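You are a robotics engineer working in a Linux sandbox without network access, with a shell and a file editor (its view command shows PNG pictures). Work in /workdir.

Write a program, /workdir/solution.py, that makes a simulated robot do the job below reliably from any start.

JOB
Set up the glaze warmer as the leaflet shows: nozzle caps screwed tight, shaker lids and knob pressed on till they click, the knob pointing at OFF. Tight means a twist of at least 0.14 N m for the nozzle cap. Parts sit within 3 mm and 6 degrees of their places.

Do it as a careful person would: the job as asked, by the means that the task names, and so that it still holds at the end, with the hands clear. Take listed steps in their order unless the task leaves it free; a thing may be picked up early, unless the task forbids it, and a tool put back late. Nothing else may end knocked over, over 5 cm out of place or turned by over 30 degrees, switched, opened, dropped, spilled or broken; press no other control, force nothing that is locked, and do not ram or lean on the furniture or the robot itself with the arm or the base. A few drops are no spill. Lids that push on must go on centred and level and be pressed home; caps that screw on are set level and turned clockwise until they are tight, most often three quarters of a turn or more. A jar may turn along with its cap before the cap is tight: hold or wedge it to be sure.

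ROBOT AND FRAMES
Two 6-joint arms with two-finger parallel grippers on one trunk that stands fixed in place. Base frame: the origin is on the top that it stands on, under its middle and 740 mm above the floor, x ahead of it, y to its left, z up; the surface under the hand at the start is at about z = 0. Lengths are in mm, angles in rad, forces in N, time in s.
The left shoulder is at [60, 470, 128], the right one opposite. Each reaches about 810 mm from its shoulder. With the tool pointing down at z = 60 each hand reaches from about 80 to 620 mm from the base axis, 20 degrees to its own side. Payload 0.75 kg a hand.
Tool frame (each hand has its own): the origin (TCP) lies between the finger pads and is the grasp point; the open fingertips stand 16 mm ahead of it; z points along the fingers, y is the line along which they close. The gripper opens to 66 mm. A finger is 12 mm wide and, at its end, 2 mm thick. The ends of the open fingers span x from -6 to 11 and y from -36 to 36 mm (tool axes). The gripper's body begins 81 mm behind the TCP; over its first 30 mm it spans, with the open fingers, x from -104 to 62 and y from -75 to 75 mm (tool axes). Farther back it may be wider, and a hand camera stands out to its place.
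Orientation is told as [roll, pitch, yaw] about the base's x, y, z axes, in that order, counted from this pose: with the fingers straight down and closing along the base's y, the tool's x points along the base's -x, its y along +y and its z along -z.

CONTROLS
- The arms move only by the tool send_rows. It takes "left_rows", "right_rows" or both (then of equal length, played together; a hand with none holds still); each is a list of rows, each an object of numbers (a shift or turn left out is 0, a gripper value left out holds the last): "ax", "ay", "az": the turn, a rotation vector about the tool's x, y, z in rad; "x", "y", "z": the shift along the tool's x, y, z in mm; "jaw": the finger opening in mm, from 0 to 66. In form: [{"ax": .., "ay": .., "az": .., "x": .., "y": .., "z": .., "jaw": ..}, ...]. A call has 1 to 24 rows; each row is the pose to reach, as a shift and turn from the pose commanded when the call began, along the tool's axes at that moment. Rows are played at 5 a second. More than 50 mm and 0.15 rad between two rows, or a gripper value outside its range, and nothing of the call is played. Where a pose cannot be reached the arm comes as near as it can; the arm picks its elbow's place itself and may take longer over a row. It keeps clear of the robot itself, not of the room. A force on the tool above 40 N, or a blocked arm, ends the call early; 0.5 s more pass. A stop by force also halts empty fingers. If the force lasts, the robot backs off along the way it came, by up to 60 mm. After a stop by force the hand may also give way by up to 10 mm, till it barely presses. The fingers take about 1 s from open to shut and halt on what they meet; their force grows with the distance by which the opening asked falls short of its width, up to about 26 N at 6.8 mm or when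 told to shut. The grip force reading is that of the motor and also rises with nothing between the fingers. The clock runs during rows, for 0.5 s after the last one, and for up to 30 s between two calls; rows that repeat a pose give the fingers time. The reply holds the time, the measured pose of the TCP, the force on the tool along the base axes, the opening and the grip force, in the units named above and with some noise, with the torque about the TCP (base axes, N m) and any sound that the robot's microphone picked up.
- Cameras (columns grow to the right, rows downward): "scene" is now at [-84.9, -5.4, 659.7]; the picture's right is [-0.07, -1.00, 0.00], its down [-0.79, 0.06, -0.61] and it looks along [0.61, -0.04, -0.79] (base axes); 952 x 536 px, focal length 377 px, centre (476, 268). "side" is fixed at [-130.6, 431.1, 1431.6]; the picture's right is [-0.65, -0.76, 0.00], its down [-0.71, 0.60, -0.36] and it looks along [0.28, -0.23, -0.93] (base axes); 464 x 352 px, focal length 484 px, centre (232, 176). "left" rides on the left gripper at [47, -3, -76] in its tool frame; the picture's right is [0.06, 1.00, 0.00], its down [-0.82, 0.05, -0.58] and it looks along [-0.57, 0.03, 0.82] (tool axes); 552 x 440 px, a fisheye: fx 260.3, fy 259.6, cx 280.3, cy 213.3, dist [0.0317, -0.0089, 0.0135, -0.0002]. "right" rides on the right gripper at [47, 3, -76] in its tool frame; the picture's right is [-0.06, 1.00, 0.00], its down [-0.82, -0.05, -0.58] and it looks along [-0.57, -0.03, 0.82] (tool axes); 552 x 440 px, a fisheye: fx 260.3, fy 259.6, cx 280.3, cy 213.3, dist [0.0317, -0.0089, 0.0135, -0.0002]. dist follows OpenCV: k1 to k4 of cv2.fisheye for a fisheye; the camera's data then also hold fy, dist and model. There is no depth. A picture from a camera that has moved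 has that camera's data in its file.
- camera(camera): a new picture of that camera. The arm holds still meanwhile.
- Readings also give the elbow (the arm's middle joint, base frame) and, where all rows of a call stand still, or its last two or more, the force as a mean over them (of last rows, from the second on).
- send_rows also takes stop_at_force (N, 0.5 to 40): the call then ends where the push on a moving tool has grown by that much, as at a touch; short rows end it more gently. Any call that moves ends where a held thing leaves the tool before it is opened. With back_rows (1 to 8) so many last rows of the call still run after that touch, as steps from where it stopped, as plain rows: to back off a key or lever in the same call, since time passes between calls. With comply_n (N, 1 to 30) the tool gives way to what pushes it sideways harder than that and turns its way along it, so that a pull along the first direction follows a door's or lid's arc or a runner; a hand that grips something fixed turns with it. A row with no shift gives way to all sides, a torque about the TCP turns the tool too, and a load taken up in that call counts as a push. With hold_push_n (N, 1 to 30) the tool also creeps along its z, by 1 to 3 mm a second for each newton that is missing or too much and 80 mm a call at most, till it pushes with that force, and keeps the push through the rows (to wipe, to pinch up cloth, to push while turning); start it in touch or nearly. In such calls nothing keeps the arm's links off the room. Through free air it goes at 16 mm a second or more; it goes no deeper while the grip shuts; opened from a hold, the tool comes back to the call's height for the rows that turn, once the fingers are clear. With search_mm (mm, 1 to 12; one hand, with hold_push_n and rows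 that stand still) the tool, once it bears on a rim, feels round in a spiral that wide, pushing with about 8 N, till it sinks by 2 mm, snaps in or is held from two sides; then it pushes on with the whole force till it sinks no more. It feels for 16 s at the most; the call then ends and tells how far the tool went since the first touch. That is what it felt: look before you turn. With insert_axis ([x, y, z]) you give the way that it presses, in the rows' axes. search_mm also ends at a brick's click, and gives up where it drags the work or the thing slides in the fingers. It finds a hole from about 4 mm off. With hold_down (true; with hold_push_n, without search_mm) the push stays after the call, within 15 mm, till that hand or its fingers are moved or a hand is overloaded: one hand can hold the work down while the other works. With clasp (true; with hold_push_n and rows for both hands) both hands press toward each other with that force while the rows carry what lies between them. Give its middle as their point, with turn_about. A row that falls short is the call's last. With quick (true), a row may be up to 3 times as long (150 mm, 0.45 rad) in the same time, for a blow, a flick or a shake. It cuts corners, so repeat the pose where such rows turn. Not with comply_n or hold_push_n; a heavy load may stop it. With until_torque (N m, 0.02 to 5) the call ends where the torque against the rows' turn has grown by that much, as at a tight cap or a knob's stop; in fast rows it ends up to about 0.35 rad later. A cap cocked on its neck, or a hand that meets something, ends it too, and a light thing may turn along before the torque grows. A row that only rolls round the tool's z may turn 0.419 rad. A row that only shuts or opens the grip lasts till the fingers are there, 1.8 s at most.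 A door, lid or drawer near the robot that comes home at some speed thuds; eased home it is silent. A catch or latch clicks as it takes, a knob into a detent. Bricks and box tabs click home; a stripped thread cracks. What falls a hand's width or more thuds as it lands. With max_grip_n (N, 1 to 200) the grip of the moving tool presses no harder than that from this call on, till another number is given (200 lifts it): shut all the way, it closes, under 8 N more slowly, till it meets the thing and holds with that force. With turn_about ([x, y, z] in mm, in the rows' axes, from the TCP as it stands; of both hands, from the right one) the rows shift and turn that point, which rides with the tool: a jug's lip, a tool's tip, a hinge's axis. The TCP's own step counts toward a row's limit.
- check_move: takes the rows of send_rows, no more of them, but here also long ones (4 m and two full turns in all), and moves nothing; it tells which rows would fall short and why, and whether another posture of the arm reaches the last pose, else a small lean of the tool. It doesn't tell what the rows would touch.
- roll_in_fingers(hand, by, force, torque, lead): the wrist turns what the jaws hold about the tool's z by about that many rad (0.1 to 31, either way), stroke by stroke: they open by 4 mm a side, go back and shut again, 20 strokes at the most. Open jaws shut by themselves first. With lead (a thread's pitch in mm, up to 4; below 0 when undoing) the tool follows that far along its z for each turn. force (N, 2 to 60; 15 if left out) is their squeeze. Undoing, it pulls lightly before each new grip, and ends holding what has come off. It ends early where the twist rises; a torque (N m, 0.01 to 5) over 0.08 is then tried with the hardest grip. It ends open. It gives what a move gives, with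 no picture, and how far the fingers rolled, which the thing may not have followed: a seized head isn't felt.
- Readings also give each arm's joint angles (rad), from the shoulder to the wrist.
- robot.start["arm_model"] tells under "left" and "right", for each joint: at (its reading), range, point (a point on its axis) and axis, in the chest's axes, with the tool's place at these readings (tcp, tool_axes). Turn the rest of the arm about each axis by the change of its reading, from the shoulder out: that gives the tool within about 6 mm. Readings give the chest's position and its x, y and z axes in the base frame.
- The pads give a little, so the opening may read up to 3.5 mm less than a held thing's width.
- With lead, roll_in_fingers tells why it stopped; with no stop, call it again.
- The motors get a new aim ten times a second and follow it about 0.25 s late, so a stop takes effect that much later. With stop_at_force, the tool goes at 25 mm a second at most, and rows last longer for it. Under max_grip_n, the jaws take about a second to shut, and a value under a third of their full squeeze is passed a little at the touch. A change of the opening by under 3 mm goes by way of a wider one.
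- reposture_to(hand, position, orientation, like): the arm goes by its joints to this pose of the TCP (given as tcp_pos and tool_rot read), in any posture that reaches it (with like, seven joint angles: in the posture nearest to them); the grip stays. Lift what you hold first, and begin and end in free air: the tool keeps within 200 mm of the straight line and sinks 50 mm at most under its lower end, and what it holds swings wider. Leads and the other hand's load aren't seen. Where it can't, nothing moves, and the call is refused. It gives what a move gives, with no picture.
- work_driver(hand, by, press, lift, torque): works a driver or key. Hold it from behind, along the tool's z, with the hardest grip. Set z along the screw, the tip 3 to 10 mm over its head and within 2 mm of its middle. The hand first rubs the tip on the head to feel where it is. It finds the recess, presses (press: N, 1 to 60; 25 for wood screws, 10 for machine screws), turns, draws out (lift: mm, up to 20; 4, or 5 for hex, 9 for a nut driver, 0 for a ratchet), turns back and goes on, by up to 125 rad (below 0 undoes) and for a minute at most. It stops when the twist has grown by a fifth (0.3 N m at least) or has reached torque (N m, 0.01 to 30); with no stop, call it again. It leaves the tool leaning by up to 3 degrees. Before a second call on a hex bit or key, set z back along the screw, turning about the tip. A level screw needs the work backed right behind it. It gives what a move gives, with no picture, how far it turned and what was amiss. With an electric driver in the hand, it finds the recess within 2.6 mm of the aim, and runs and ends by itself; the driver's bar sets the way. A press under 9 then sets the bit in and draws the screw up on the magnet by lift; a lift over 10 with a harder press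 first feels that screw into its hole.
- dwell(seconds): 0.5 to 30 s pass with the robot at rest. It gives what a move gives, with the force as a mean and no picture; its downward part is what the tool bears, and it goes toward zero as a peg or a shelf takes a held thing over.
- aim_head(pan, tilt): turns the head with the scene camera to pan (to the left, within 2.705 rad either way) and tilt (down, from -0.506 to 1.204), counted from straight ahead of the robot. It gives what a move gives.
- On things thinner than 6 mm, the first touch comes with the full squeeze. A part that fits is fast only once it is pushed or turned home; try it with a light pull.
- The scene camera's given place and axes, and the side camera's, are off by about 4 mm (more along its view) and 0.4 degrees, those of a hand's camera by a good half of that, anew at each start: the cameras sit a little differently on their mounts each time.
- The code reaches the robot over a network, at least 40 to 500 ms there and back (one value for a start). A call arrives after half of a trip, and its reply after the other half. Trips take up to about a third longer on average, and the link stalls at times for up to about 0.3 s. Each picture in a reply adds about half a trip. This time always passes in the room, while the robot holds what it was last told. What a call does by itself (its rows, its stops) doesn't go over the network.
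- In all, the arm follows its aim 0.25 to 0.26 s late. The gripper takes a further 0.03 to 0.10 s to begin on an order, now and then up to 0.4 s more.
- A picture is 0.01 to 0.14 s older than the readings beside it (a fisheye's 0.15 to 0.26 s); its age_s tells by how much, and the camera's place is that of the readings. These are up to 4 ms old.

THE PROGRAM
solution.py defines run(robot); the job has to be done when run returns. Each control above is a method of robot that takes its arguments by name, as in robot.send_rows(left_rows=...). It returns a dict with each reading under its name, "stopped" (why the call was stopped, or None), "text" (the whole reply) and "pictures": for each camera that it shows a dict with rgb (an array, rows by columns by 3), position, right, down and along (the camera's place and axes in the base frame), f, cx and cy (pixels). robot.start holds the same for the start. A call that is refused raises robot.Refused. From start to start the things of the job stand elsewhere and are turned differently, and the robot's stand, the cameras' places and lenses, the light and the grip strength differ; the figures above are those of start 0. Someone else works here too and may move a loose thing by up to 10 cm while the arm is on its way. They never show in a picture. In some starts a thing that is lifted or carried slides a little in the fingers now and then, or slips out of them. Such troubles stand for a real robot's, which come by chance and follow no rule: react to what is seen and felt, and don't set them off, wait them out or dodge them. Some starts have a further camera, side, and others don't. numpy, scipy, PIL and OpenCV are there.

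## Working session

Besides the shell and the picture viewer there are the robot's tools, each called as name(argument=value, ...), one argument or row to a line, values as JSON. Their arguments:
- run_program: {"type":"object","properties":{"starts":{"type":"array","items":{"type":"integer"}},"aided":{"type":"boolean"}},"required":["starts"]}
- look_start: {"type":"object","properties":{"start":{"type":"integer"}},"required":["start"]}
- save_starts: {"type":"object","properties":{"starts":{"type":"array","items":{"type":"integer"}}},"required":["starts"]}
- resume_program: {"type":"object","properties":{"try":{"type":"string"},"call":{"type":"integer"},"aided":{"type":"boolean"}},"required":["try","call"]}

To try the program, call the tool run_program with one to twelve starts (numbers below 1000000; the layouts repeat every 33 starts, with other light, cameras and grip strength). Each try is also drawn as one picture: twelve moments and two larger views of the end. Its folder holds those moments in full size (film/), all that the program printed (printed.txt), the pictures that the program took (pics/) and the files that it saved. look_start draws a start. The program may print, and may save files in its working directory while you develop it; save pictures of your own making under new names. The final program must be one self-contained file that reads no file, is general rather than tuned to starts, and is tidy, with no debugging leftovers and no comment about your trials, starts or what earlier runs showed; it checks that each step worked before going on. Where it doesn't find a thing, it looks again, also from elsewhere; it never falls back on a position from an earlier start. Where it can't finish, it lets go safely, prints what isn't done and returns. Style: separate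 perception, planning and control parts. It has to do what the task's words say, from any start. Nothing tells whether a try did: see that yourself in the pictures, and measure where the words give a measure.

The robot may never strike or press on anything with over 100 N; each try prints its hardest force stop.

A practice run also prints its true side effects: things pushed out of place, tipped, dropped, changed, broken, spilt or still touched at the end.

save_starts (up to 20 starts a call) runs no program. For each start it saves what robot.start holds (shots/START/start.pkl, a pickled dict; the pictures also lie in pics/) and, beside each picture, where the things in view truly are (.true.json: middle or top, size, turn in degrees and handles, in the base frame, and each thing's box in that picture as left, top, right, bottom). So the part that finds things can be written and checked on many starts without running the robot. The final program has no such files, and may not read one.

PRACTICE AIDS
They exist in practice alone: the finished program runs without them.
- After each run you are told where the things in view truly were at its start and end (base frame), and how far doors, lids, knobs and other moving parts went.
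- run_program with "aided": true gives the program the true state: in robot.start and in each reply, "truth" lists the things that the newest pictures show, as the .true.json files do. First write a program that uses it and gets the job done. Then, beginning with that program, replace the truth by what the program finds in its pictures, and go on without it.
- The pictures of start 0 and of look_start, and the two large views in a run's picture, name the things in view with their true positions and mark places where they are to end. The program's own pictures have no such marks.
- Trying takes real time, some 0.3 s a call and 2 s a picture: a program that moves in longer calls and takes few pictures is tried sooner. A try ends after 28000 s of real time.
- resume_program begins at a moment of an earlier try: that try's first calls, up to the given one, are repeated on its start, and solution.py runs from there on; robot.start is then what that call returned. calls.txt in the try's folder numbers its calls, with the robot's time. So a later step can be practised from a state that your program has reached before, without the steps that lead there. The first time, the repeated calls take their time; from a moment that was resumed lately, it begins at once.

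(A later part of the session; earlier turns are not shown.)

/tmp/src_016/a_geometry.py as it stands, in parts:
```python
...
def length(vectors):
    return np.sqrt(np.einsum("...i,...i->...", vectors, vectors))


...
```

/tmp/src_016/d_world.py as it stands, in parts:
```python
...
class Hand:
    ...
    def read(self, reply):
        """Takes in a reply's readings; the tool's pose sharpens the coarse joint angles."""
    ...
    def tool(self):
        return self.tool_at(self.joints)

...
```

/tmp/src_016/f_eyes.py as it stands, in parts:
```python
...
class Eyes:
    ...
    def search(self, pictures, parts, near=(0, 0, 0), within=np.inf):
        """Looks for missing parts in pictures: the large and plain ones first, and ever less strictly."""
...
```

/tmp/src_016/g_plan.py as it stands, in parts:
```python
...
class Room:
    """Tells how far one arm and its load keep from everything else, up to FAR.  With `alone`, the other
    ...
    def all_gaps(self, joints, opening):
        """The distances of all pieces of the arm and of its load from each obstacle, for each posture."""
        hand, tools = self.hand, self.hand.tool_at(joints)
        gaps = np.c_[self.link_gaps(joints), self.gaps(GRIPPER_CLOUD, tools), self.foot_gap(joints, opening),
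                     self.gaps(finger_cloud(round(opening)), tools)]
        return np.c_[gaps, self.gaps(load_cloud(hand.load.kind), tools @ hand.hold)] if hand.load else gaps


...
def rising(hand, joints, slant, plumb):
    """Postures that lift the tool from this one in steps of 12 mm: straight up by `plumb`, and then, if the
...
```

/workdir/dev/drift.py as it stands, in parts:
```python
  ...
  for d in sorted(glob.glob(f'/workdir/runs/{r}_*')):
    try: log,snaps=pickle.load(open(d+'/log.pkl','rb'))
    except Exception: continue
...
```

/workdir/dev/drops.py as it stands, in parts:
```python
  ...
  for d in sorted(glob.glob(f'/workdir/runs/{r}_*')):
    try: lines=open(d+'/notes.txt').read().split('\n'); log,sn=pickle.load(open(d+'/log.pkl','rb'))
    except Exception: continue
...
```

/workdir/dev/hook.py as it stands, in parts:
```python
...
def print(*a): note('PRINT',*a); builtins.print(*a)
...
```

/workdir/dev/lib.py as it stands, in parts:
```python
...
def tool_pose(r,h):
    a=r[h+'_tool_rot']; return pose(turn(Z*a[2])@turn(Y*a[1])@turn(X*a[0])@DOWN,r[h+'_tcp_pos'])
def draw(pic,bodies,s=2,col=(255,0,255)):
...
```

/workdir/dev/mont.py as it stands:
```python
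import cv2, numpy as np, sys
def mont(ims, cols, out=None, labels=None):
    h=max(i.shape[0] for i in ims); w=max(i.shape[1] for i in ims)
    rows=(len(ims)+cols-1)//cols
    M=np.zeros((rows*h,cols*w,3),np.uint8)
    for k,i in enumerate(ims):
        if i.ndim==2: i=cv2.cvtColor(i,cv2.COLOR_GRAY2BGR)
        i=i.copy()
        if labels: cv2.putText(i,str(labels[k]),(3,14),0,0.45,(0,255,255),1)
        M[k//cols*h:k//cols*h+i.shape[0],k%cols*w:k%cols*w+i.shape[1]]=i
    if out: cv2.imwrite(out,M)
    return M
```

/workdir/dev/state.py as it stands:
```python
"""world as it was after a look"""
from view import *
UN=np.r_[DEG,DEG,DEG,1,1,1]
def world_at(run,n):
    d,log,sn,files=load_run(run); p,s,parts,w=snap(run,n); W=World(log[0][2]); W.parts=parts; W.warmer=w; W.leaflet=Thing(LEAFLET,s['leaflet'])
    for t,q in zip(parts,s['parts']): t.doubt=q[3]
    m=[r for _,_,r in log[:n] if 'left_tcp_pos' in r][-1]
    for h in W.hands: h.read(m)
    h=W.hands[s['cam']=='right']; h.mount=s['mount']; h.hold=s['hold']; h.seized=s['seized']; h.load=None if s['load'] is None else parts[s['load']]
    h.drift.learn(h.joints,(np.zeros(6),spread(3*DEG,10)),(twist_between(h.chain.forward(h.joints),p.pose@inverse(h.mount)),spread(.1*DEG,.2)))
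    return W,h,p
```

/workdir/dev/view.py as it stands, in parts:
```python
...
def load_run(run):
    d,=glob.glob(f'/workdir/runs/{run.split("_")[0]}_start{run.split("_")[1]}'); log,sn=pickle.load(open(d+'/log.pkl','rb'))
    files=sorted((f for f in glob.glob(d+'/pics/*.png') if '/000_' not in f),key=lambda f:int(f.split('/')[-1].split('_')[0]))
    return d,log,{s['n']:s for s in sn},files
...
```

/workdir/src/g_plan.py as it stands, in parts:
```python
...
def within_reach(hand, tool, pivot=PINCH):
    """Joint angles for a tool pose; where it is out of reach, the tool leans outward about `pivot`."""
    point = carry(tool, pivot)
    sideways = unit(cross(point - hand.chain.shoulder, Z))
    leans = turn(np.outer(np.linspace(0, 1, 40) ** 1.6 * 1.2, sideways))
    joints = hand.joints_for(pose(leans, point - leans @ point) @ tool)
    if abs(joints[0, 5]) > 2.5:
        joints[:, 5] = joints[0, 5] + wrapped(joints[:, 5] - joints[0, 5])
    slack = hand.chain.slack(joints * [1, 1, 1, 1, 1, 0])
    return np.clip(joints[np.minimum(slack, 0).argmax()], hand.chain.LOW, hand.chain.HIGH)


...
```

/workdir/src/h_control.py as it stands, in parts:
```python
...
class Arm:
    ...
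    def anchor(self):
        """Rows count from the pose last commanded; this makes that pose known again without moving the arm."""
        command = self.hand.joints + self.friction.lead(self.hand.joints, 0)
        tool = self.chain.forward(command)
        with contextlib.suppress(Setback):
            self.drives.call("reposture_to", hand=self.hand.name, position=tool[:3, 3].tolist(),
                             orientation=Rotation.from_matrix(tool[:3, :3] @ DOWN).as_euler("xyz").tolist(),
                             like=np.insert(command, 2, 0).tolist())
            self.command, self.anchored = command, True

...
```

```bash
cd /workdir && cat > /tmp/k2.py <<'E'
import sys; sys.path.insert(0,'dev')
from state import *
np.set_printoptions(precision=1,suppress=True,linewidth=220)
W,h,p=world_at('016_34',145)
d,log,sn,files=load_run('016_34')
R=Room(W,h); N=len(R.obstacles)
names=[]
for f,b in R.obstacles:
    t=[t for t in (W.warmer,W.leaflet,*W.parts) if t.pose is f]; names.append((t[0].kind.name if t else 'robot')+str(np.round(b[:6])))
cols=['link '+n for n in names[:-R.own_foot]]+['body '+n for n in names]+['foot']+['finger '+n for n in names]
for n in (145,146):
    if n==146: h.read(log[146][2])
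    print(n,'joints',h.joints*10,'gap',h.gap,'tcp',h.tool[:3,3],'z',h.tool[:3,2])
    for shape in ((0, 0), (0.4, 24), (0.9, 24), (1.1, 0)):
        way=rising(h,h.joints,*shape); G=R.all_gaps(way,h.gap); print(shape)
        for c in np.flatnonzero(G.min(0)<8): print('   ',cols[c],G[:22,c].round(0))
E
OMP_NUM_THREADS=1 python3 /tmp/k2.py; python3 dev/view.py 016_34 145 - 1 d
```

```text
145 joints [18.3 -3.1 25.8 -5.5 10.8 21.8] gap 63.5 tcp [106.9 277.8  65.7] z [ 0.5  0.  -0.9]
(0, 0)
    link warmer[-2000.  2000.   617.  2000.     0.  2000.] [ -7. -17. -25. -33. -40. -46. -51. -55. -59. -62. -65. -67. -68. -69. -69. -70. -69. -68. -67. -66. -64. -62.]
(0.4, 24)
    link warmer[-2000.  2000.   617.  2000.     0.  2000.] [ -7. -17. -25. -29. -32. -34. -35. -36. -36. -36. -35. -33. -31. -28. -25. -22. -18. -14.  -9.  -4.   2.   8.]
(0.9, 24)
    link warmer[-2000.  2000.   617.  2000.     0.  2000.] [ -7. -17. -25. -24. -22. -19. -15. -10.  -5.   1.   7.  14.  22.  30.  38.  47.  57.  68.  79.  82.  84.  85.]
(1.1, 0)
    link warmer[-2000.  2000.   617.  2000.     0.  2000.] [-7. -6. -3.  1.  5. 11. 17. 24. 31. 39. 48. 58. 68. 79. 82. 83. 85. 86. 88. 90. 92. 94.]
146 joints [17.8 -2.5 26.6 -6.1  9.6 22.4] gap 63.5 tcp [118.3 286.5  38. ] z [ 0.5  0.  -0.9]
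(0, 0)
    link warmer[-2000.  2000.   617.  2000.     0.  2000.] [ 10.  -3. -14. -25. -34. -42. -49. -55. -61. -65. -69. -72. -75. -77. -78. -79. -80. -80. -79. -79. -77. -76.]
    foot [  7.  14.  18.  22.  28.  35.  43.  52.  59.  67.  75.  83.  92. 101. 111. 121. 131. 141. 151. 162. 172. 183.]
(0.4, 24)
    link warmer[-2000.  2000.   617.  2000.     0.  2000.] [ 10.  -3. -14. -21. -26. -30. -33. -35. -37. -37. -38. -37. -36. -35. -33. -30. -27. -24. -20. -16. -11.  -6.]
    foot [  7.  14.  18.  27.  36.  47.  58.  69.  80.  92. 104. 115. 126. 137. 149. 161. 172. 184. 196. 209. 221. 233.]
(0.9, 24)
    link warmer[-2000.  2000.   617.  2000.     0.  2000.] [ 10.  -3. -14. -15. -15. -14. -12.  -9.  -5.  -0.   5.  11.  17.  24.  32.  40.  48.  58.  67.  78.  82.  83.]
    foot [  7.  14.  18.  32.  47.  62.  77.  93. 108. 124. 140. 156. 172. 188. 204. 220. 236. 252. 268. 284. 301. 317.]
(1.1, 0)
    foot [  7.  24.  42.  59.  76.  92. 109. 126. 144. 161. 178. 196. 214. 231. 249. 267. 284. 302. 320. 338. 356. 373.]
    finger pandan bottle[-21.  21. -21.  21.   0. 102.] [11. -2.  2. 14. 25. 25. 25. 25. 25. 25. 25. 25. 25. 25. 25. 25. 25. 25. 25. 25. 25. 25.]
```

View /workdir/runs/016_start34/film.png

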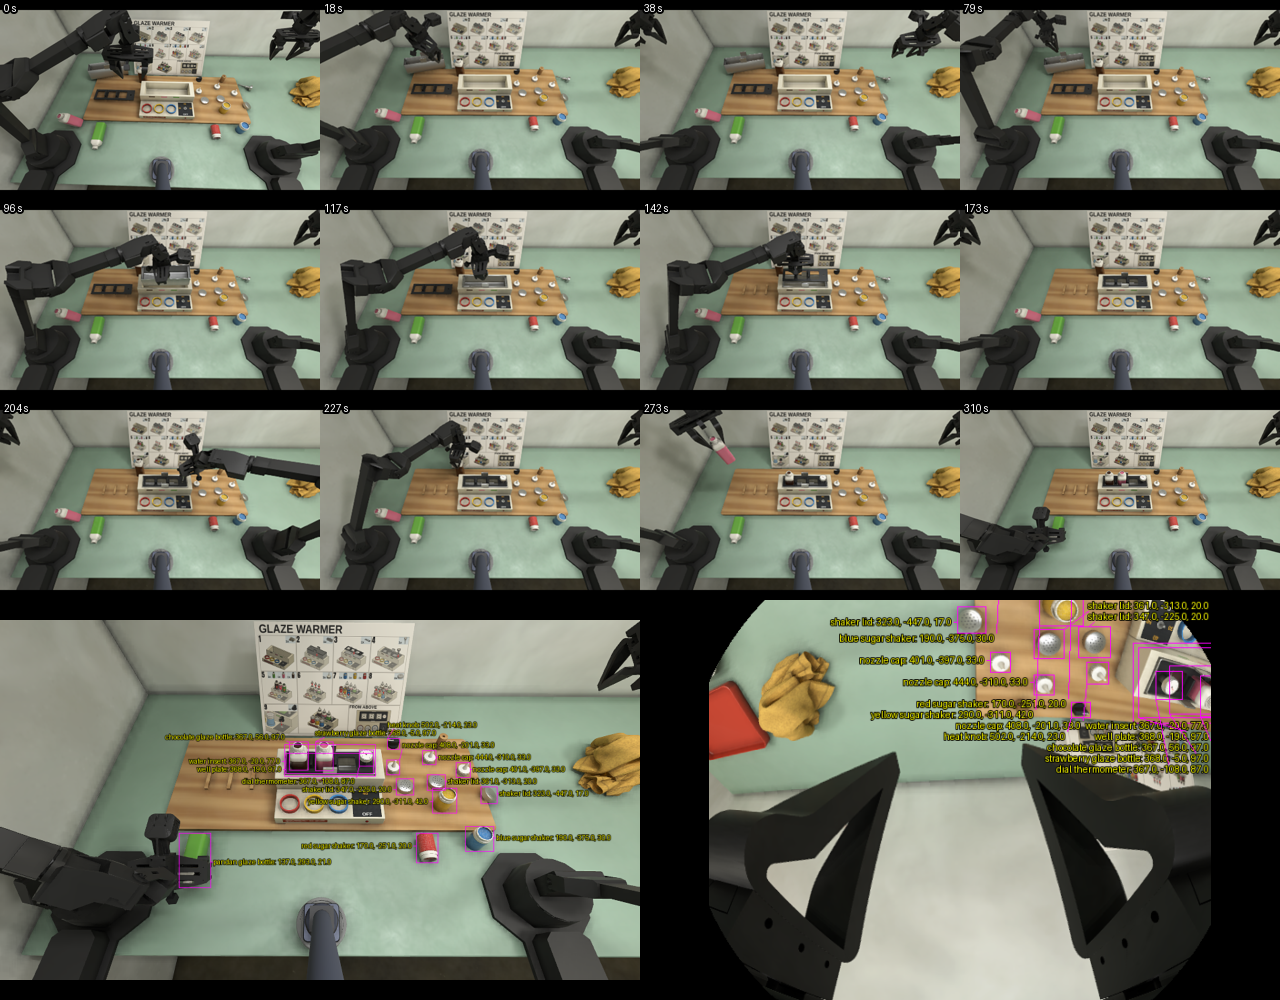

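```bash
cd /workdir && python3 - <<'E'
import sys; sys.path.insert(0,'dev')
from lib import *
import re
for d in sorted(glob.glob('runs/01[3456]_*')):
    try: log,sn=pickle.load(open(d+'/log.pkl','rb'))
    except Exception: continue
    lines=open(d+'/notes.txt').read().split('\n')
    for i,(n,k,r) in enumerate(log):
        if 'out of reach' in r.get('text',''):
            l=[x for x in r['text'].split('\n') if 'out of reach' in x][0]; h=l.split()[0]
            plan=[x for x in lines if 'PLAN' in x and int(x.split()[0])<i][-1]
            print(d[-11:],i,'rows',len(k[h+'_rows']),'jaw',k[h+'_rows'][-1].get('jaw'),l.split('can:')[1][:120].replace("the arm would meet the robot's",''),r[h+'_tcp_pos'],'|',plan[:44], '| commanded' if 'commanded' in r['text'] else '')
E
```

```text
013_start35 617 rows 2 jaw 34.2  row 1 (row 1: the arm can't take that pose from this posture; short by 0.0 mm and 0.07 rad) [286.7, -11.0, 71.1] | 596 1002 PLAN heat knob right final cost 5.6 
013_start64 576 rows 2 jaw 34.1  row 1 (row 1: the arm can't take that pose from this posture; short by 0.0 mm and 0.052 rad) [283.9, -61.9, 69.2] | 560 1032 PLAN heat knob right final cost 0.3 
014_start66 417 rows 2 jaw 63.9  row 1 (row 1: the arm can't take that pose from this posture; short by 0.0 mm and 0.052 rad) [222.5, 67.6, 114.1] | 401 817 PLAN shaker lid right final cost 4.0 
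014_start66 455 rows 2 jaw 34.5  row 1 (row 1: the arm can't take that pose from this posture; short by 0.0 mm and 0.052 rad) [228.3, -62.4, 71.1] | 439 886 PLAN heat knob right final cost 0.2  
014_start67 443 rows 2 jaw 63.9  row 1 (row 1: the arm can't take that pose from this posture; short by 0.0 mm and 0.052 rad) [267.5, 21.5, 111.7] | 429 844 PLAN shaker lid right final cost 2.8 
014_start72 213 rows 7 jaw None  row 3 (row 3:  body; short by 4.0 mm and 0.017 rad) [110.1, 21.9, 27.2] | 202 347 PLAN nozzle cap right [130.0   0.0   
014_start72 515 rows 2 jaw 63.5  row 1 (row 1: the arm can't take that pose from this posture; short by 0.0 mm and 0.087 rad) [262.6, 128.7, 121.0] | 495 833 PLAN shaker lid right final cost 7.6 
014_start72 538 rows 2 jaw 63.8  row 1 (row 1: the arm can't take that pose from this posture; short by 0.0 mm and 0.07 rad) [265.6, 73.5, 118.0] | 519 872 PLAN shaker lid right final cost 2.1 
014_start72 556 rows 2 jaw 34.4  row 1 (row 1: the arm can't take that pose from this posture; short by 0.0 mm and 0.052 rad) [270.2, 3.6, 71.5] | 542 909 PLAN heat knob right final cost 0.3  
014_start73 929 rows 2 jaw 34.6  row 1 (row 1: the arm can't take that pose from this posture; short by 0.0 mm and 0.052 rad) [227.4, -12.7, 70.5] | 912 1674 PLAN heat knob right final cost 0.5 
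014_start74 424 rows 2 jaw 63.6  row 1 (row 1: the arm can't take that pose from this posture; short by 0.0 mm and 0.052 rad) [225.2, 10.1, 115.7] | 408 729 PLAN shaker lid right final cost 2.0 
014_start74 448 rows 2 jaw 33.7  row 1 (row 1: the arm can't take that pose from this posture; short by 0.0 mm and 0.052 rad) [234.3, -63.0, 74.9] | 428 762 PLAN heat knob right final cost 5.0  
014_start77 456 rows 2 jaw 63.6  row 1 (row 1: the arm can't take that pose from this posture; short by 0.0 mm and 0.052 rad) [216.1, 27.2, 117.1] | 439 828 PLAN shaker lid right final cost 2.2 
014_start97 474 rows 2 jaw 64.4  row 1 (row 1: the arm can't take that pose from this posture; short by 0.0 mm and 0.052 rad) [270.7, 11.0, 112.6] | 457 959 PLAN shaker lid right final cost 2.1 
015_start12 609 rows 2 jaw 63.7  row 1 (row 1: the arm can't take that pose from this posture; short by 0.0 mm and 0.052 rad) [171.8, 221.3, 118.2] | 593 1234 PLAN shaker lid left final cost 5.0 
015_start12 633 rows 2 jaw 64.1  row 1 (row 1: the arm can't take that pose from this posture; short by 0.0 mm and 0.07 rad) [168.0, 164.7, 119.0] | 613 1276 PLAN shaker lid left final cost 7.2 
015_start12 657 rows 2 jaw 64.1  row 1 (row 1: the arm can't take that pose from this posture; short by 0.0 mm and 0.07 rad) [167.6, 112.2, 119.0] | 637 1318 PLAN shaker lid right final cost 4. 
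015_start12 704 rows 2 jaw 26.0  row 1 (row 1: the arm can't take that pose from this posture; short by 0.0 mm and 0.052 rad) [174.6, 31.7, 72.4] | 676 1405 PLAN heat knob left final cost 0.4  
015_start21 723 rows 2 jaw 63.7  row 1 (row 1: the arm can't take that pose from this posture; short by 0.0 mm and 0.052 rad) [219.8, 55.3, 114.0] | 693 1343 PLAN shaker lid right final cost 1. 
015_start21 743 rows 2 jaw 26.0  row 1 (row 1: the arm can't take that pose from this posture; short by 0.0 mm and 0.052 rad) [225.9, -9.9, 72.3] | 727 1387 PLAN heat knob right final cost 7.1 
016_start33 667 rows 2 jaw 63.8  row 1 (row 1: the arm can't take that pose from this posture; short by 0.0 mm and 0.052 rad) [222.5, 10.3, 119.7] | 645 1332 PLAN shaker lid right final cost 2. 
016_start33 689 rows 2 jaw 26.0  row 1 (row 1: the arm can't take that pose from this posture; short by 0.0 mm and 0.052 rad) [228.9, -62.3, 71.4] | 672 1381 PLAN heat knob right final cost 0.2 
016_start34 146 rows 5 jaw None  row 4 (row 4:  body; short by 7.0 mm and 0.0 rad) [117.7, 292.2, 34.9] | 143 297 PLAN pandan bottle left [130.0  80.0 
016_start39 606 rows 2 jaw 63.7  row 1 (row 1: the arm can't take that pose from this posture; short by 0.0 mm and 0.087 rad) [264.6, 128.6, 120.6] | 588 1098 PLAN shaker lid right final cost 7. 
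016_start39 628 rows 2 jaw 63.6  row 1 (row 1: the arm can't take that pose from this posture; short by 0.0 mm and 0.07 rad) [266.6, 72.4, 118.2] | 611 1136 PLAN shaker lid right final cost 1. 
016_start39 651 rows 2 jaw 26.0  row 1 (row 1: the arm can't take that pose from this posture; short by 0.0 mm and 0.052 rad) [272.3, 2.1, 67.2] | 633 1174 PLAN heat knob right final cost 0.3 
016_start41 592 rows 2 jaw 63.5  row 1 (row 1: the arm can't take that pose from this posture; short by 0.0 mm and 0.052 rad) [223.8, 9.7, 116.0] | 575 1053 PLAN shaker lid right final cost 2. 
```

```bash
cd /workdir && python3 - <<'E'
import re,glob
for d in sorted(glob.glob('runs/01[3456]_*')):
    lines=open(d+'/notes.txt').read().split('\n')
    for i,l in enumerate(lines):
        if ' press 10' in l and not (d.endswith('016_start57') and int(l.split()[0])>620):
            pk=[x for x in lines[:i] if 'PECK' in x][-1]; pic=[x for x in lines[:i] if '   pic' in x][-1]; plan=[x for x in lines[:i] if 'PLAN' in x][-1]
            pr=[x.split()[3:6] for x in lines[i:i+8] if ' press ' in x and 'TEXT' not in x]
            lo,hi=map(float,pk.split()[-2:]); tt=re.findall(r'tilt ([\d.]+)',pic)
            if hi-lo>1.5 or len(pr)>2 or float(tt[0])>3: print(d[-11:],l.split()[0],pk.split('PECK')[1][:9],'lean',re.search(r'lean \d+ (\d+)',plan)[1],lo,hi,'tilt true/est',tt,' '.join(f'{a}:{b[0]}:{c}' for a,b,c in pr))
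E
sed -n "$(grep -n -m1 "PLAN shaker lid" runs/016_start57/notes.txt | cut -d: -f1),+62p" runs/016_start57/notes.txt | cut -c1-215
```

```text
013_start35 489  lid of t lean 0 -6.5 -4.5 tilt true/est ['2', '2.6'] 10:1:-0.5
013_start36 527  lid of t lean 15 -7.7 -4.3 tilt true/est ['4', '4.5'] 10:1:-0.2
013_start44 516  lid of t lean 0 -6.2 -4.2 tilt true/est ['2', '2.7'] 10:1:-1.4
013_start47 509  lid of t lean 0 -6.5 -3.8 tilt true/est ['5', '3.5'] 10:1:-0.1
013_start50 459  lid of t lean 0 -8.1 -3.9 tilt true/est ['5', '5.5'] 10:1:-0.5
013_start61 449  lid of t lean 0 -6.9 -3.8 tilt true/est ['6', '4.3'] 10:1:-0.1
013_start61 486  lid of t lean 15 -8.0 -4.9 tilt true/est ['4', '4.1'] 10:1:-0.4
014_start73 435  lid of t lean 15 -7.2 -5.5 tilt true/est ['3', '2.2'] 10:1:-0.9
014_start73 687  lid of t lean 31 -4.0 -3.3 tilt true/est ['2', '1.0'] 10:0:-2.0 16:0:-16.0 22:0:-17.9 28:0:-22.9
014_start84 503  lid of t lean 15 -7.4 -4.3 tilt true/est ['4', '4.1'] 10:1:0.2
014_start84 606  heat kno lean 0 -7.1 -6.9 tilt true/est ['1', '0.4'] 10:0:0.3 16:0:0.3 22:0:0.3 28:0:0.3
014_start84 618  heat kno lean 0 -6.2 -6.0 tilt true/est ['1', '0.5'] 10:0:0.2 16:0:0.1 22:0:0.1 28:0:0.1
015_start32 635  lid of t lean 15 -8.1 -4.3 tilt true/est ['5', '5.1'] 10:T:-0.8
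016_start33 621  lid of t lean 30 -6.2 -3.1 tilt true/est ['4', '4.1'] 10:T:1.3
016_start37 593  lid of t lean 15 -7.1 -5.1 tilt true/est ['3', '2.7'] 10:T:-0.3
016_start38 621  lid of t lean 0 -6.9 -4.1 tilt true/est ['5', '3.7'] 10:T:-0.3
016_start57 615  lid of t lean 15 -8.8 -3.4 tilt true/est ['19', '7.2'] 10:F:0.8 16:F:-2.7 22:F:-13.7 28:F:-14.1
595 1082 PLAN shaker lid right final cost 4.2 lean 15 15 [ 351.7 -228.4   20.3]
595 1082  route right gap 25.0 25.0 25.0 z 148 208 201 93 top 216
597 1090   mv r 26 dq [-428.8 -473.1  879.9   21.0 -654.3  809.0] miss [-0.6 -2.6 -2.8  3.5  7.6 -8.4] lead [ 3.2  1.3  1.8 -1.7 -7.6  6.4] ++++-- free F6
598 1090    look r [-0.1 -0.1  0.2  0.9 -0.4 -0.7] sd [0.0 0.0 0.0 0.2 0.2 0.1] warm0.75 shak0.91 shak0.84 ther0.86 nozz0.70 pand0.85 wellnan 
598 1090    pic 165 shaker lid true [  22.0 -205.0   20.0] tilt 0 yaw -90.0 est-true [ 1.7 -1.1  0.3] tilt 0.2
599 1092   mv r 6 dq [   8.7  175.0   28.7    7.1 -205.4    1.7] miss [-1.3  3.2 -0.2  2.5  1.3 -3.4] lead [ 4.6 -4.2  1.7 -3.7 -4.4  9.2] ++++-0 free F10
600 1092    look r [ 0.5 -0.1  0.8  1.3 -2.2 -0.9] sd [0.1 0.0 0.1 0.3 0.2 0.1] warm0.81 shak0.86 shak0.75 thernan pandnan wellnan 
600 1092    pic 166 shaker lid true [  22.0 -205.0   20.0] tilt 0 yaw -90.0 est-true [ 2.2 -2.5  0.3] tilt 0.3
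600 1092   steer [-0.4 -0.0 -0.8  0.1  0.1  1.2]
601 1095  gap 41.8 43.0 0.0
601 1095  route right gap -0.1 25.0 25.0 z 30 221 230 146 top 248
603 1102   mv r 27 dq [  496.2   570.1 -1342.3   -29.9   770.5    60.0] miss [ 3.4 -5.9 13.4 -8.5 -6.8  4.7] lead [  1.2 -46.8 -11.8   5.5   2.6  -3.6] +-+0-- free F31
604 1102    load 0.87 [ 0.2  0.4  0.7  0.7  0.0 -0.4] 0.87 [ 0.2  0.6  0.7  0.8  0.0 -0.5]
604 1102    look r [0.1 0.1 0.2 0.5 0.2 0.1] sd [0.0 0.0 0.0 0.1 0.1 0.1] warm0.88 red 0.85 nozz0.64 yell0.89 stra0.90 well0.81 choc0.78 
604 1102    pic 167 shaker lid true [-54.0  99.0 135.0] tilt 0 yaw -63.0 est-true [ 1.0 -1.5  0.9] tilt 0.6
604 1102   steer [  0.5   0.2   0.7   0.5   0.4 -18.2]
605 1105   mv r 5 dq [ -5.4  -5.8  72.7  13.7 -73.3 -19.8] miss [ 1.0 -1.1  6.7 -3.6 -2.6 -1.4] lead [-1.4 -7.9 -6.5  0.5 -0.8 -1.1] -+++-- free F21
606 1105    load 0.79 [-0.1  0.4 -0.1  0.7  0.1 -0.4] 0.80 [-0.1  0.5 -0.1  0.7  0.0 -0.5]
606 1105    look r [ 0.2 -0.1  0.1  0.1  0.0  0.9] sd [0.0 0.1 0.0 0.1 0.1 0.1] warm0.88 red 0.86 yell0.89 stra0.92 well0.86 choc0.82 
606 1105    pic 168 shaker lid true [-53.0  99.0 114.0] tilt 0 yaw -62.0 est-true [ 0.4 -1.6  3.3] tilt 0.2
606 1105   steer [ 0.0  0.2 -1.1  0.0  0.4  0.6]
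607 1107   mv r 5 dq [ 1.1  2.3 -6.2 -3.0  4.0 21.4] miss [-0.7 -0.1 -4.6  1.0  0.3 -0.8] lead [ -0.6 -10.4   4.0  -0.8  -3.8  -0.8] -+++-- free F8
607 1107   steer [-0.2  0.0 -0.0 -0.5 -0.8 -1.6]
608 1109   mv r 5 dq [ 0.7  0.1  4.6 -1.0 -0.3  0.8] miss [ 1.1 -4.5 16.3 -1.5 -4.0  3.2] lead [ -2.0  -4.9 -16.5   1.2   1.3  -4.4] -+++-- free F9
608 1109   steer [ 0.4 -0.1  0.1  1.3  2.3  2.9]
609 1110   mv r 5 dq [ -1.1   4.5 -16.3   1.5   4.0  -3.2] miss [-0.3 -3.5  6.9 -0.7 -3.1  1.7] lead [-1.1 -6.8 -8.4  1.1 -0.7 -4.2] -+++-- free F8
609 1110   steer [ 0.0  0.0  0.1 -0.0  0.8  0.2]
610 1112   mv r 5 dq [ 0.3  3.5 -6.9  0.7  3.1 -1.7] miss [ 2.3 -0.6 -2.7 -3.0 -1.3  3.0] lead [-3.6 -9.5  0.7  3.7 -2.3 -6.3] -+++-- free F16
610 1112   steer [-0.2  0.2  0.0  0.4 -1.1 -1.3]
611 1113   mv r 5 dq [-2.3  0.6  2.7  3.0  1.3 -3.0] miss [  1.3   4.4 -15.8  -2.9   8.2   2.6] lead [ -3.5 -13.8  14.0   4.8 -10.9  -7.1] -+++-- free F7
611 1113   steer [-0.1  0.2  0.1 -0.4 -1.5 -2.5]
612 1115   mv r 4 dq [-1.3 -4.4 15.8  2.9 -8.2 -2.6] miss [  3.5  11.1 -24.8  -3.5   5.0   4.6] lead [ -6.2 -19.5  24.0   6.6  -8.3 -10.1] -+++-- free F6
612 1115   aimed [-0.4  0.3  0.0 -0.2 -4.2 -1.9]
613 1116   mv r 4 dq [ -0.5   1.7  47.0   1.2 -48.5  -2.0] miss [ -3.3   0.1 -11.5   5.8  -2.5  -4.6] lead [-2.4 -8.9 12.3 -1.6  0.7 -2.6] 00+0-0 touch F22
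614 1116    load 0.56 [ 0.3  2.3 -0.0  2.5 -0.1  1.5] 0.71 [ 0.8  8.6 -0.0  1.8 -0.1  1.0]
614 1116    look r [-0.2  0.1  0.0 -0.0 -0.3 -1.2] sd [0.0 0.1 0.0 0.1 0.1 0.1] warm0.86 red 0.85 yell0.87 stra0.93 well0.82 choc0.81 
614 1116    pic 169 shaker lid true [-51.0 106.0 108.0] tilt 19 yaw -62.0 est-true [ 0.5 -1.7 -2.2] tilt 7.2
614 1116  PECK lid of the red shaker 0 -8.8 -3.4
615 1118  press 10 False 0.8 [6.5, 16.8, 18.6]
616 1119  press 16 False -2.7 [5.2, 14.1, 20.2]
617 1120  press 22 False -13.7 [3.4, 10.2, 18.9]
618 1121  press 28 False -14.1 [5.7, 19.9, 28.1]
618 1121 PRINT in mount <run_path>.Setback: the lid of the red shaker doesn't click
618 1121 PRINT the lid of the red shaker doesn't click
619 1121    load 0.38 [-0.2 -2.0  0.0  0.2  0.1  1.4] 0.76 [ -3.3 -24.2  -0.0   2.8   1.3  23.8]
619 1121    look r [ 0.0  0.2 -0.1  0.1  0.4  0.2] sd [0.0 0.1 0.0 0.1 0.1 0.1] warm0.85 yell0.89 red 0.23 stra0.96 well0.88 choc0.84 
619 1121    look r [ 0.0  0.2 -0.1  0.1  0.4  0.2] sd [0.0 0.1 0.0 0.1 0.1 0.1] warm0.85 yell0.90 stra0.96 well0.88 choc0.84 
619 1121    pic 170 shaker lid true [-53.0 102.0 108.0] tilt 18 yaw -62.0 est-true [ -0.9  -6.3 -42.0] tilt 14.2
619 1121 PLAN shaker lid right [130.0   0.0   0.0] cost 0.1 lean 14 3 [274.8  74.1  66.0]
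619 1121  route right gap -8.9 21.1 20.0 z 100 173 170 62 top 173
620 1134   mv r 21 dq [ 264.8 -185.6  441.8  -77.9  -17.8   58.5] miss [ -4.7  -3.3   4.9   3.8  -4.2 -11.9] lead [ 5.6 -4.0 -4.2 -4.6  2.4 10.7] +++--+ free F5
621 1134    load 0.31 [-0.5 -2.4  0.0 -0.2  0.5  1.4] 0.56 [ -0.6 -23.7  -0.8  -7.6   0.4  32.6]
621 1134    look r [ 0.1  0.9 -0.4  0.8  0.5  3.9] sd [0.1 0.2 0.1 0.4 0.2 0.3] warm0.81 yell0.84 
621 1134    pic 171 shaker lid true [-199.0   38.0   69.0] tilt 29 yaw -47.0 est-true [  2.9 -11.8 -70.3] tilt 24.0
621 1134   steer [-22.8   2.1  -1.3  -3.0  -7.7  17.6]
622 1138   mv r 13 dq [  -3.3  492.3 -902.2   11.3  813.1  -25.9] miss [  0.1   5.3 -11.6  -0.4   2.9  -2.4] lead [ -2.6 -13.7  -5.1  -4.0   5.7  -4.0] -+--+- free F20
623 1139   mv r 2 dq [  0.0  -4.8  26.2   0.5 -21.5   1.3] miss [ -3.2   4.9 -10.0   6.9   8.9   1.3] lead [  0.6 -58.8   7.7  -3.0  -7.0   2.0] 0-+0-0 touch F6
624 1140   mv r 2 dq [  3.3  -8.2  33.3  -6.5 -29.0  -0.1] miss [-1.2 -0.5  4.7  0.6 -1.1  1.7] lead [  3.5 -53.5  -7.0  -4.6   3.0   0.4] 0-+--0 touch F34
626 1143   mv r 6 dq [  5.5 -82.8 -50.5   0.0 -47.6   9.4] miss [-1.1 -4.5 21.7 -3.1 -9.2 -2.7] lead [  3.0  -3.1 -38.4  -1.7  20.4  -1.5] ++-0+0 free F23
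627 1143    look r [-0.2  0.7 -0.3  1.2 -0.0  3.7] sd [0.0 0.1 0.0 0.3 0.2 0.3] warm0.84 shak0.18 yell0.87 red nan blue0.74 stranan chocnan 
627 1143    look r [-0.2  0.6 -0.3  1.0 -0.0  3.5] sd [0.0 0.1 0.0 0.3 0.2 0.3] warm0.83 yell0.87 red nan blue0.75 stranan chocnan 
627 1143    MISSED shaker lid refound [145.4 102.0   8.0] focus
627 1143    pic 172 shaker lid true [-184.0  121.0    8.0] tilt 180 yaw 52.0 est-true [ 0.7  2.8 -0.0] tilt 0.0
```

```bash
cd /workdir && python3 dev/view.py 016_57 600,604,606,614,619,621 170,120,390,320 1.9 rd
```

```text
(no output)
```

View /workdir/v/a.png

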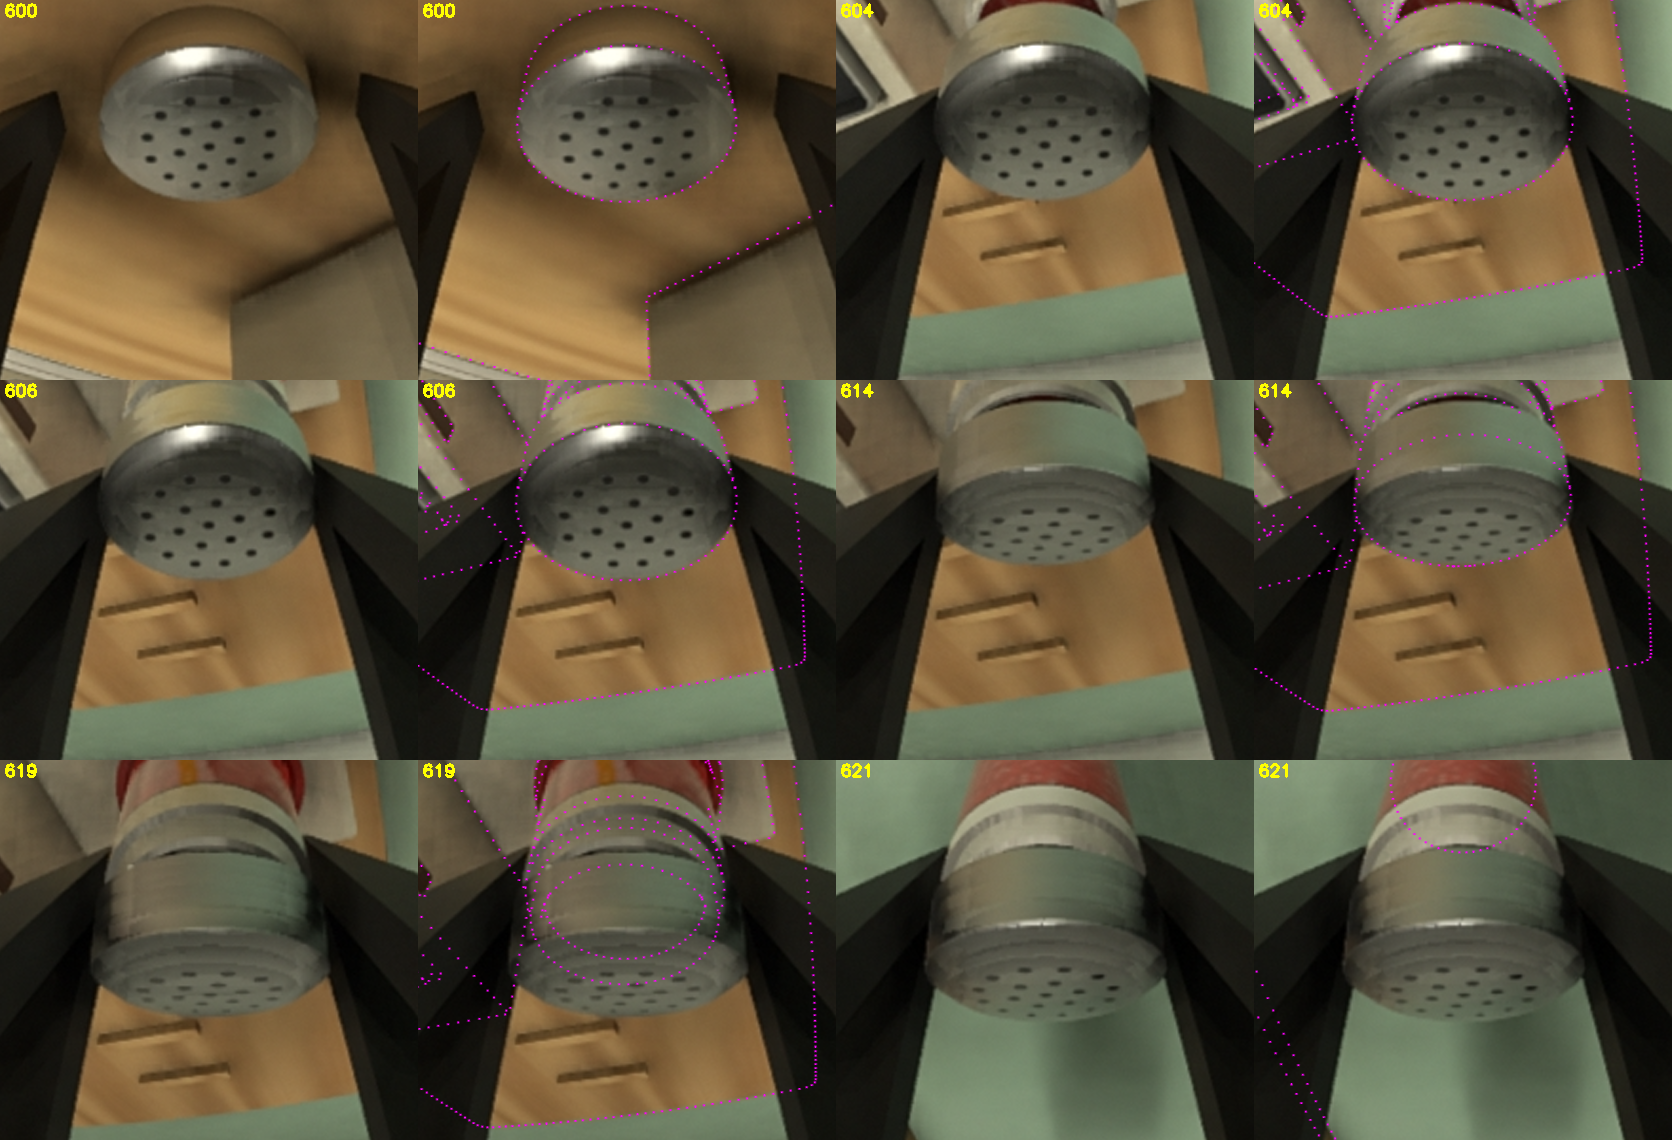

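```bash
cd /workdir && python3 - <<'E'
import sys; sys.path.insert(0,'dev')
from lib import *
import re
np.set_printoptions(precision=1,suppress=True,linewidth=220)
log,sn=pickle.load(open('runs/016_start57/log.pkl','rb'))
for i in range(602,616):
    n,k,r=log[i]; t=[t['centre'] for t in r['truth'] if t['name']=='shaker lid' and t['centre'][2]>60]
    print(i,n,r.get('clock'),r.get('right_joint angles'),r.get('right_tcp_pos'),r.get('right_force'),t)
    if n=='send_rows' and i>606:
        for row in k['right_rows']: print('      ',np.array([row[a] for a in 'xyz']),np.array([row[a] for a in ('ax','ay','az')])*1e3)
# aim error against elbow angle
rows=[]
for d in sorted(glob.glob('runs/01[456]_*')):
    log,sn=pickle.load(open(d+'/log.pkl','rb')); lines=open(d+'/notes.txt').read().split('\n')
    for i,l in enumerate(lines):
        if ' aimed ' in l:
            mv=[x for x in lines[max(i-30,0):i] if '  mv ' in x][-1]; h='left' if ' mv l' in mv else 'right'
            v=np.array(re.search(r'\[(.*)\]',l)[1].split(),float); rows.append((log[int(mv.split()[0])][2][h+'_joint angles'][3],length(v[3:5])))
rows=np.array(rows)
for a,b in ((0,.6),(.6,.7),(.7,.8),(.8,.9),(.9,1),(1,1.2),(1.2,1.4),(1.4,3)):
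    e=rows[(rows[:,0]>=a)&(rows[:,0]<b),1]
    if len(e): print(a,b,len(e),np.percentile(e,[50,90,99,100]))
E
```

```text
602 send_rows 1099.2 [0.89, 0.246, 0.0, 1.211, 0.063, 1.405, -0.065] [355.0, -86.0, 247.2] [-9.7, -13.0, -7.4] [[355.0, -84.0, 237.0]]
603 send_rows 1102.4 [1.182, 0.696, 0.0, 0.815, 0.049, 1.382, -0.035] [273.3, 76.7, 144.6] [11.1, 28.3, 3.8] [[271.0, 79.0, 135.0]]
604 camera None None None None [[271.0, 79.0, 135.0]]
605 send_rows 1104.7 [1.178, 0.689, 0.0, 0.894, 0.059, 1.307, -0.056] [274.0, 76.2, 124.7] [-8.2, -18.6, -4.2] [[272.0, 79.0, 115.0]]
606 camera None None None None [[272.0, 79.0, 114.0]]
607 send_rows 1107.0 [1.178, 0.691, 0.0, 0.883, 0.058, 1.311, -0.035] [274.6, 77.3, 126.9] [1.6, 4.7, 6.3] [[272.0, 80.0, 117.0]]
       [ -8.7   3.7 -32.7] [  8.5 -49.9   5.3]
       [ -9.8   4.9 -37.2] [ 11.2 -52.   14.1]
       [ -9.8   4.9 -37.2] [ 11.2 -52.   14.1]
       [ 0.2  0.1 -0.2] [ 2.8  1.1 18.9]
       [ 0.2  0.1 -0.2] [ 2.8  1.1 18.9]
608 send_rows 1108.6 [1.18, 0.688, 0.0, 0.904, 0.054, 1.307, -0.031] [272.8, 74.4, 122.4] [2.8, 7.7, 4.6] [[271.0, 78.0, 113.0]]
       [ -9.4   3.6 -33.2] [  6.3 -51.8  -3.7]
       [ -9.6   4.9 -36.7] [  8.2 -51.8  -4.6]
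       [ -9.6   4.9 -36.7] [  8.2 -51.8  -4.6]
       [0.4 0.1 0.7] [ 0.3  2.2 -0. ]
       [0.4 0.1 0.7] [ 0.3  2.2 -0. ]
609 send_rows 1110.2 [1.178, 0.688, 0.0, 0.895, 0.056, 1.307, -0.033] [274.1, 75.9, 125.1] [1.7, 5.5, 5.7] [[272.0, 79.0, 115.0]]
       [-1.8  2.4 -4.9] [ 5.6 -2.  -0.8]
       [ -4.3   3.4 -10.1] [ 6.8 -7.9 -3.1]
       [ -4.3   3.4 -10.1] [ 6.8 -7.9 -3.1]
       [-0.7 -0.1 -0.9] [-0.4 -3.3 -0.8]
       [-0.7 -0.1 -0.9] [-0.4 -3.3 -0.8]
610 send_rows 1111.7 [1.182, 0.691, 0.0, 0.885, 0.054, 1.309, -0.031] [273.7, 77.6, 126.6] [-6.4, -14.0, -3.1] [[271.0, 81.0, 117.0]]
       [ -8.7   3.7 -32.8] [  6.4 -50.9  -3.3]
       [ -9.9   5.  -37.1] [  7.6 -53.2  -5.3]
       [ -9.9   5.  -37.1] [  7.6 -53.2  -5.3]
       [-0.1  0.1  0. ] [-0.3 -0.1 -0.8]
       [-0.1  0.1  0. ] [-0.3 -0.1 -0.8]
611 send_rows 1113.3 [1.18, 0.696, 0.0, 0.871, 0.054, 1.319, -0.031] [274.4, 77.9, 127.7] [0.1, 2.0, 6.6] [[272.0, 81.0, 118.0]]
       [ -9.3   3.9 -33.1] [  6.7 -51.7  -3.7]
       [ -9.6   4.7 -36.8] [  7.2 -51.7  -4.7]
       [ -9.6   4.7 -36.8] [  7.2 -51.7  -4.7]
       [ 0.4 -0.3  0.4] [-1.   1.8 -0. ]
       [ 0.4 -0.3  0.4] [-1.   1.8 -0. ]
612 send_rows 1114.7 [1.183, 0.703, 0.0, 0.864, 0.052, 1.316, -0.03] [274.3, 80.7, 127.2] [1.2, 2.9, 5.3] [[272.0, 84.0, 117.0]]
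       [ -9.7   5.  -36.6] [  7.4 -52.6  -4.9]
       [ -9.7   5.  -36.6] [  7.4 -52.6  -4.9]
       [ 0.3 -0.1  0.8] [-1.   1.2 -0.1]
       [ 0.3 -0.1  0.8] [-1.   1.2 -0.1]
613 send_rows 1116.0 [1.178, 0.705, 0.0, 0.899, 0.059, 1.264, -0.038] [276.3, 83.0, 116.4] [6.6, 16.2, 13.9] [[274.0, 86.0, 108.0]]
       [-3.9 -0.  -2.1] [  0.5 -17.    1.9]
       [-1.  -0.9  9.1] [ 1.7 -5.8  2.5]
       [ 0.3 -1.2 13.9] [ 2.  -5.8  2.7]
       [ 0.3 -1.2 13.9] [ 2.  -5.8  2.7]
614 camera None None None None [[274.0, 86.0, 108.0]]
615 send_rows 1117.7 [1.18, 0.703, 0.0, 0.902, 0.056, 1.264, -0.038] [276.2, 82.1, 115.1] [6.5, 16.8, 18.6] [[274.0, 86.0, 107.0]]
       [ 9.8 -2.3 16. ] [ 8.9 47.3 -4.7]
       [ 9.8 -2.3 16. ] [ 8.9 47.3 -4.7]
0 0.6 22 [0.5 0.9 1.5 1.7]
0.6 0.7 20 [0.4 0.8 1.5 1.6]
0.7 0.8 82 [0.4 0.8 1.6 1.7]
0.8 0.9 70 [0.4 0.7 2.8 4.2]
0.9 1 112 [0.4 0.8 1.9 2.8]
1 1.2 200 [0.4 1.2 1.9 2.1]
1.2 1.4 147 [0.5 1.4 2.7 3.4]
1.4 3 225 [0.4 1.  2.4 9.2]
```

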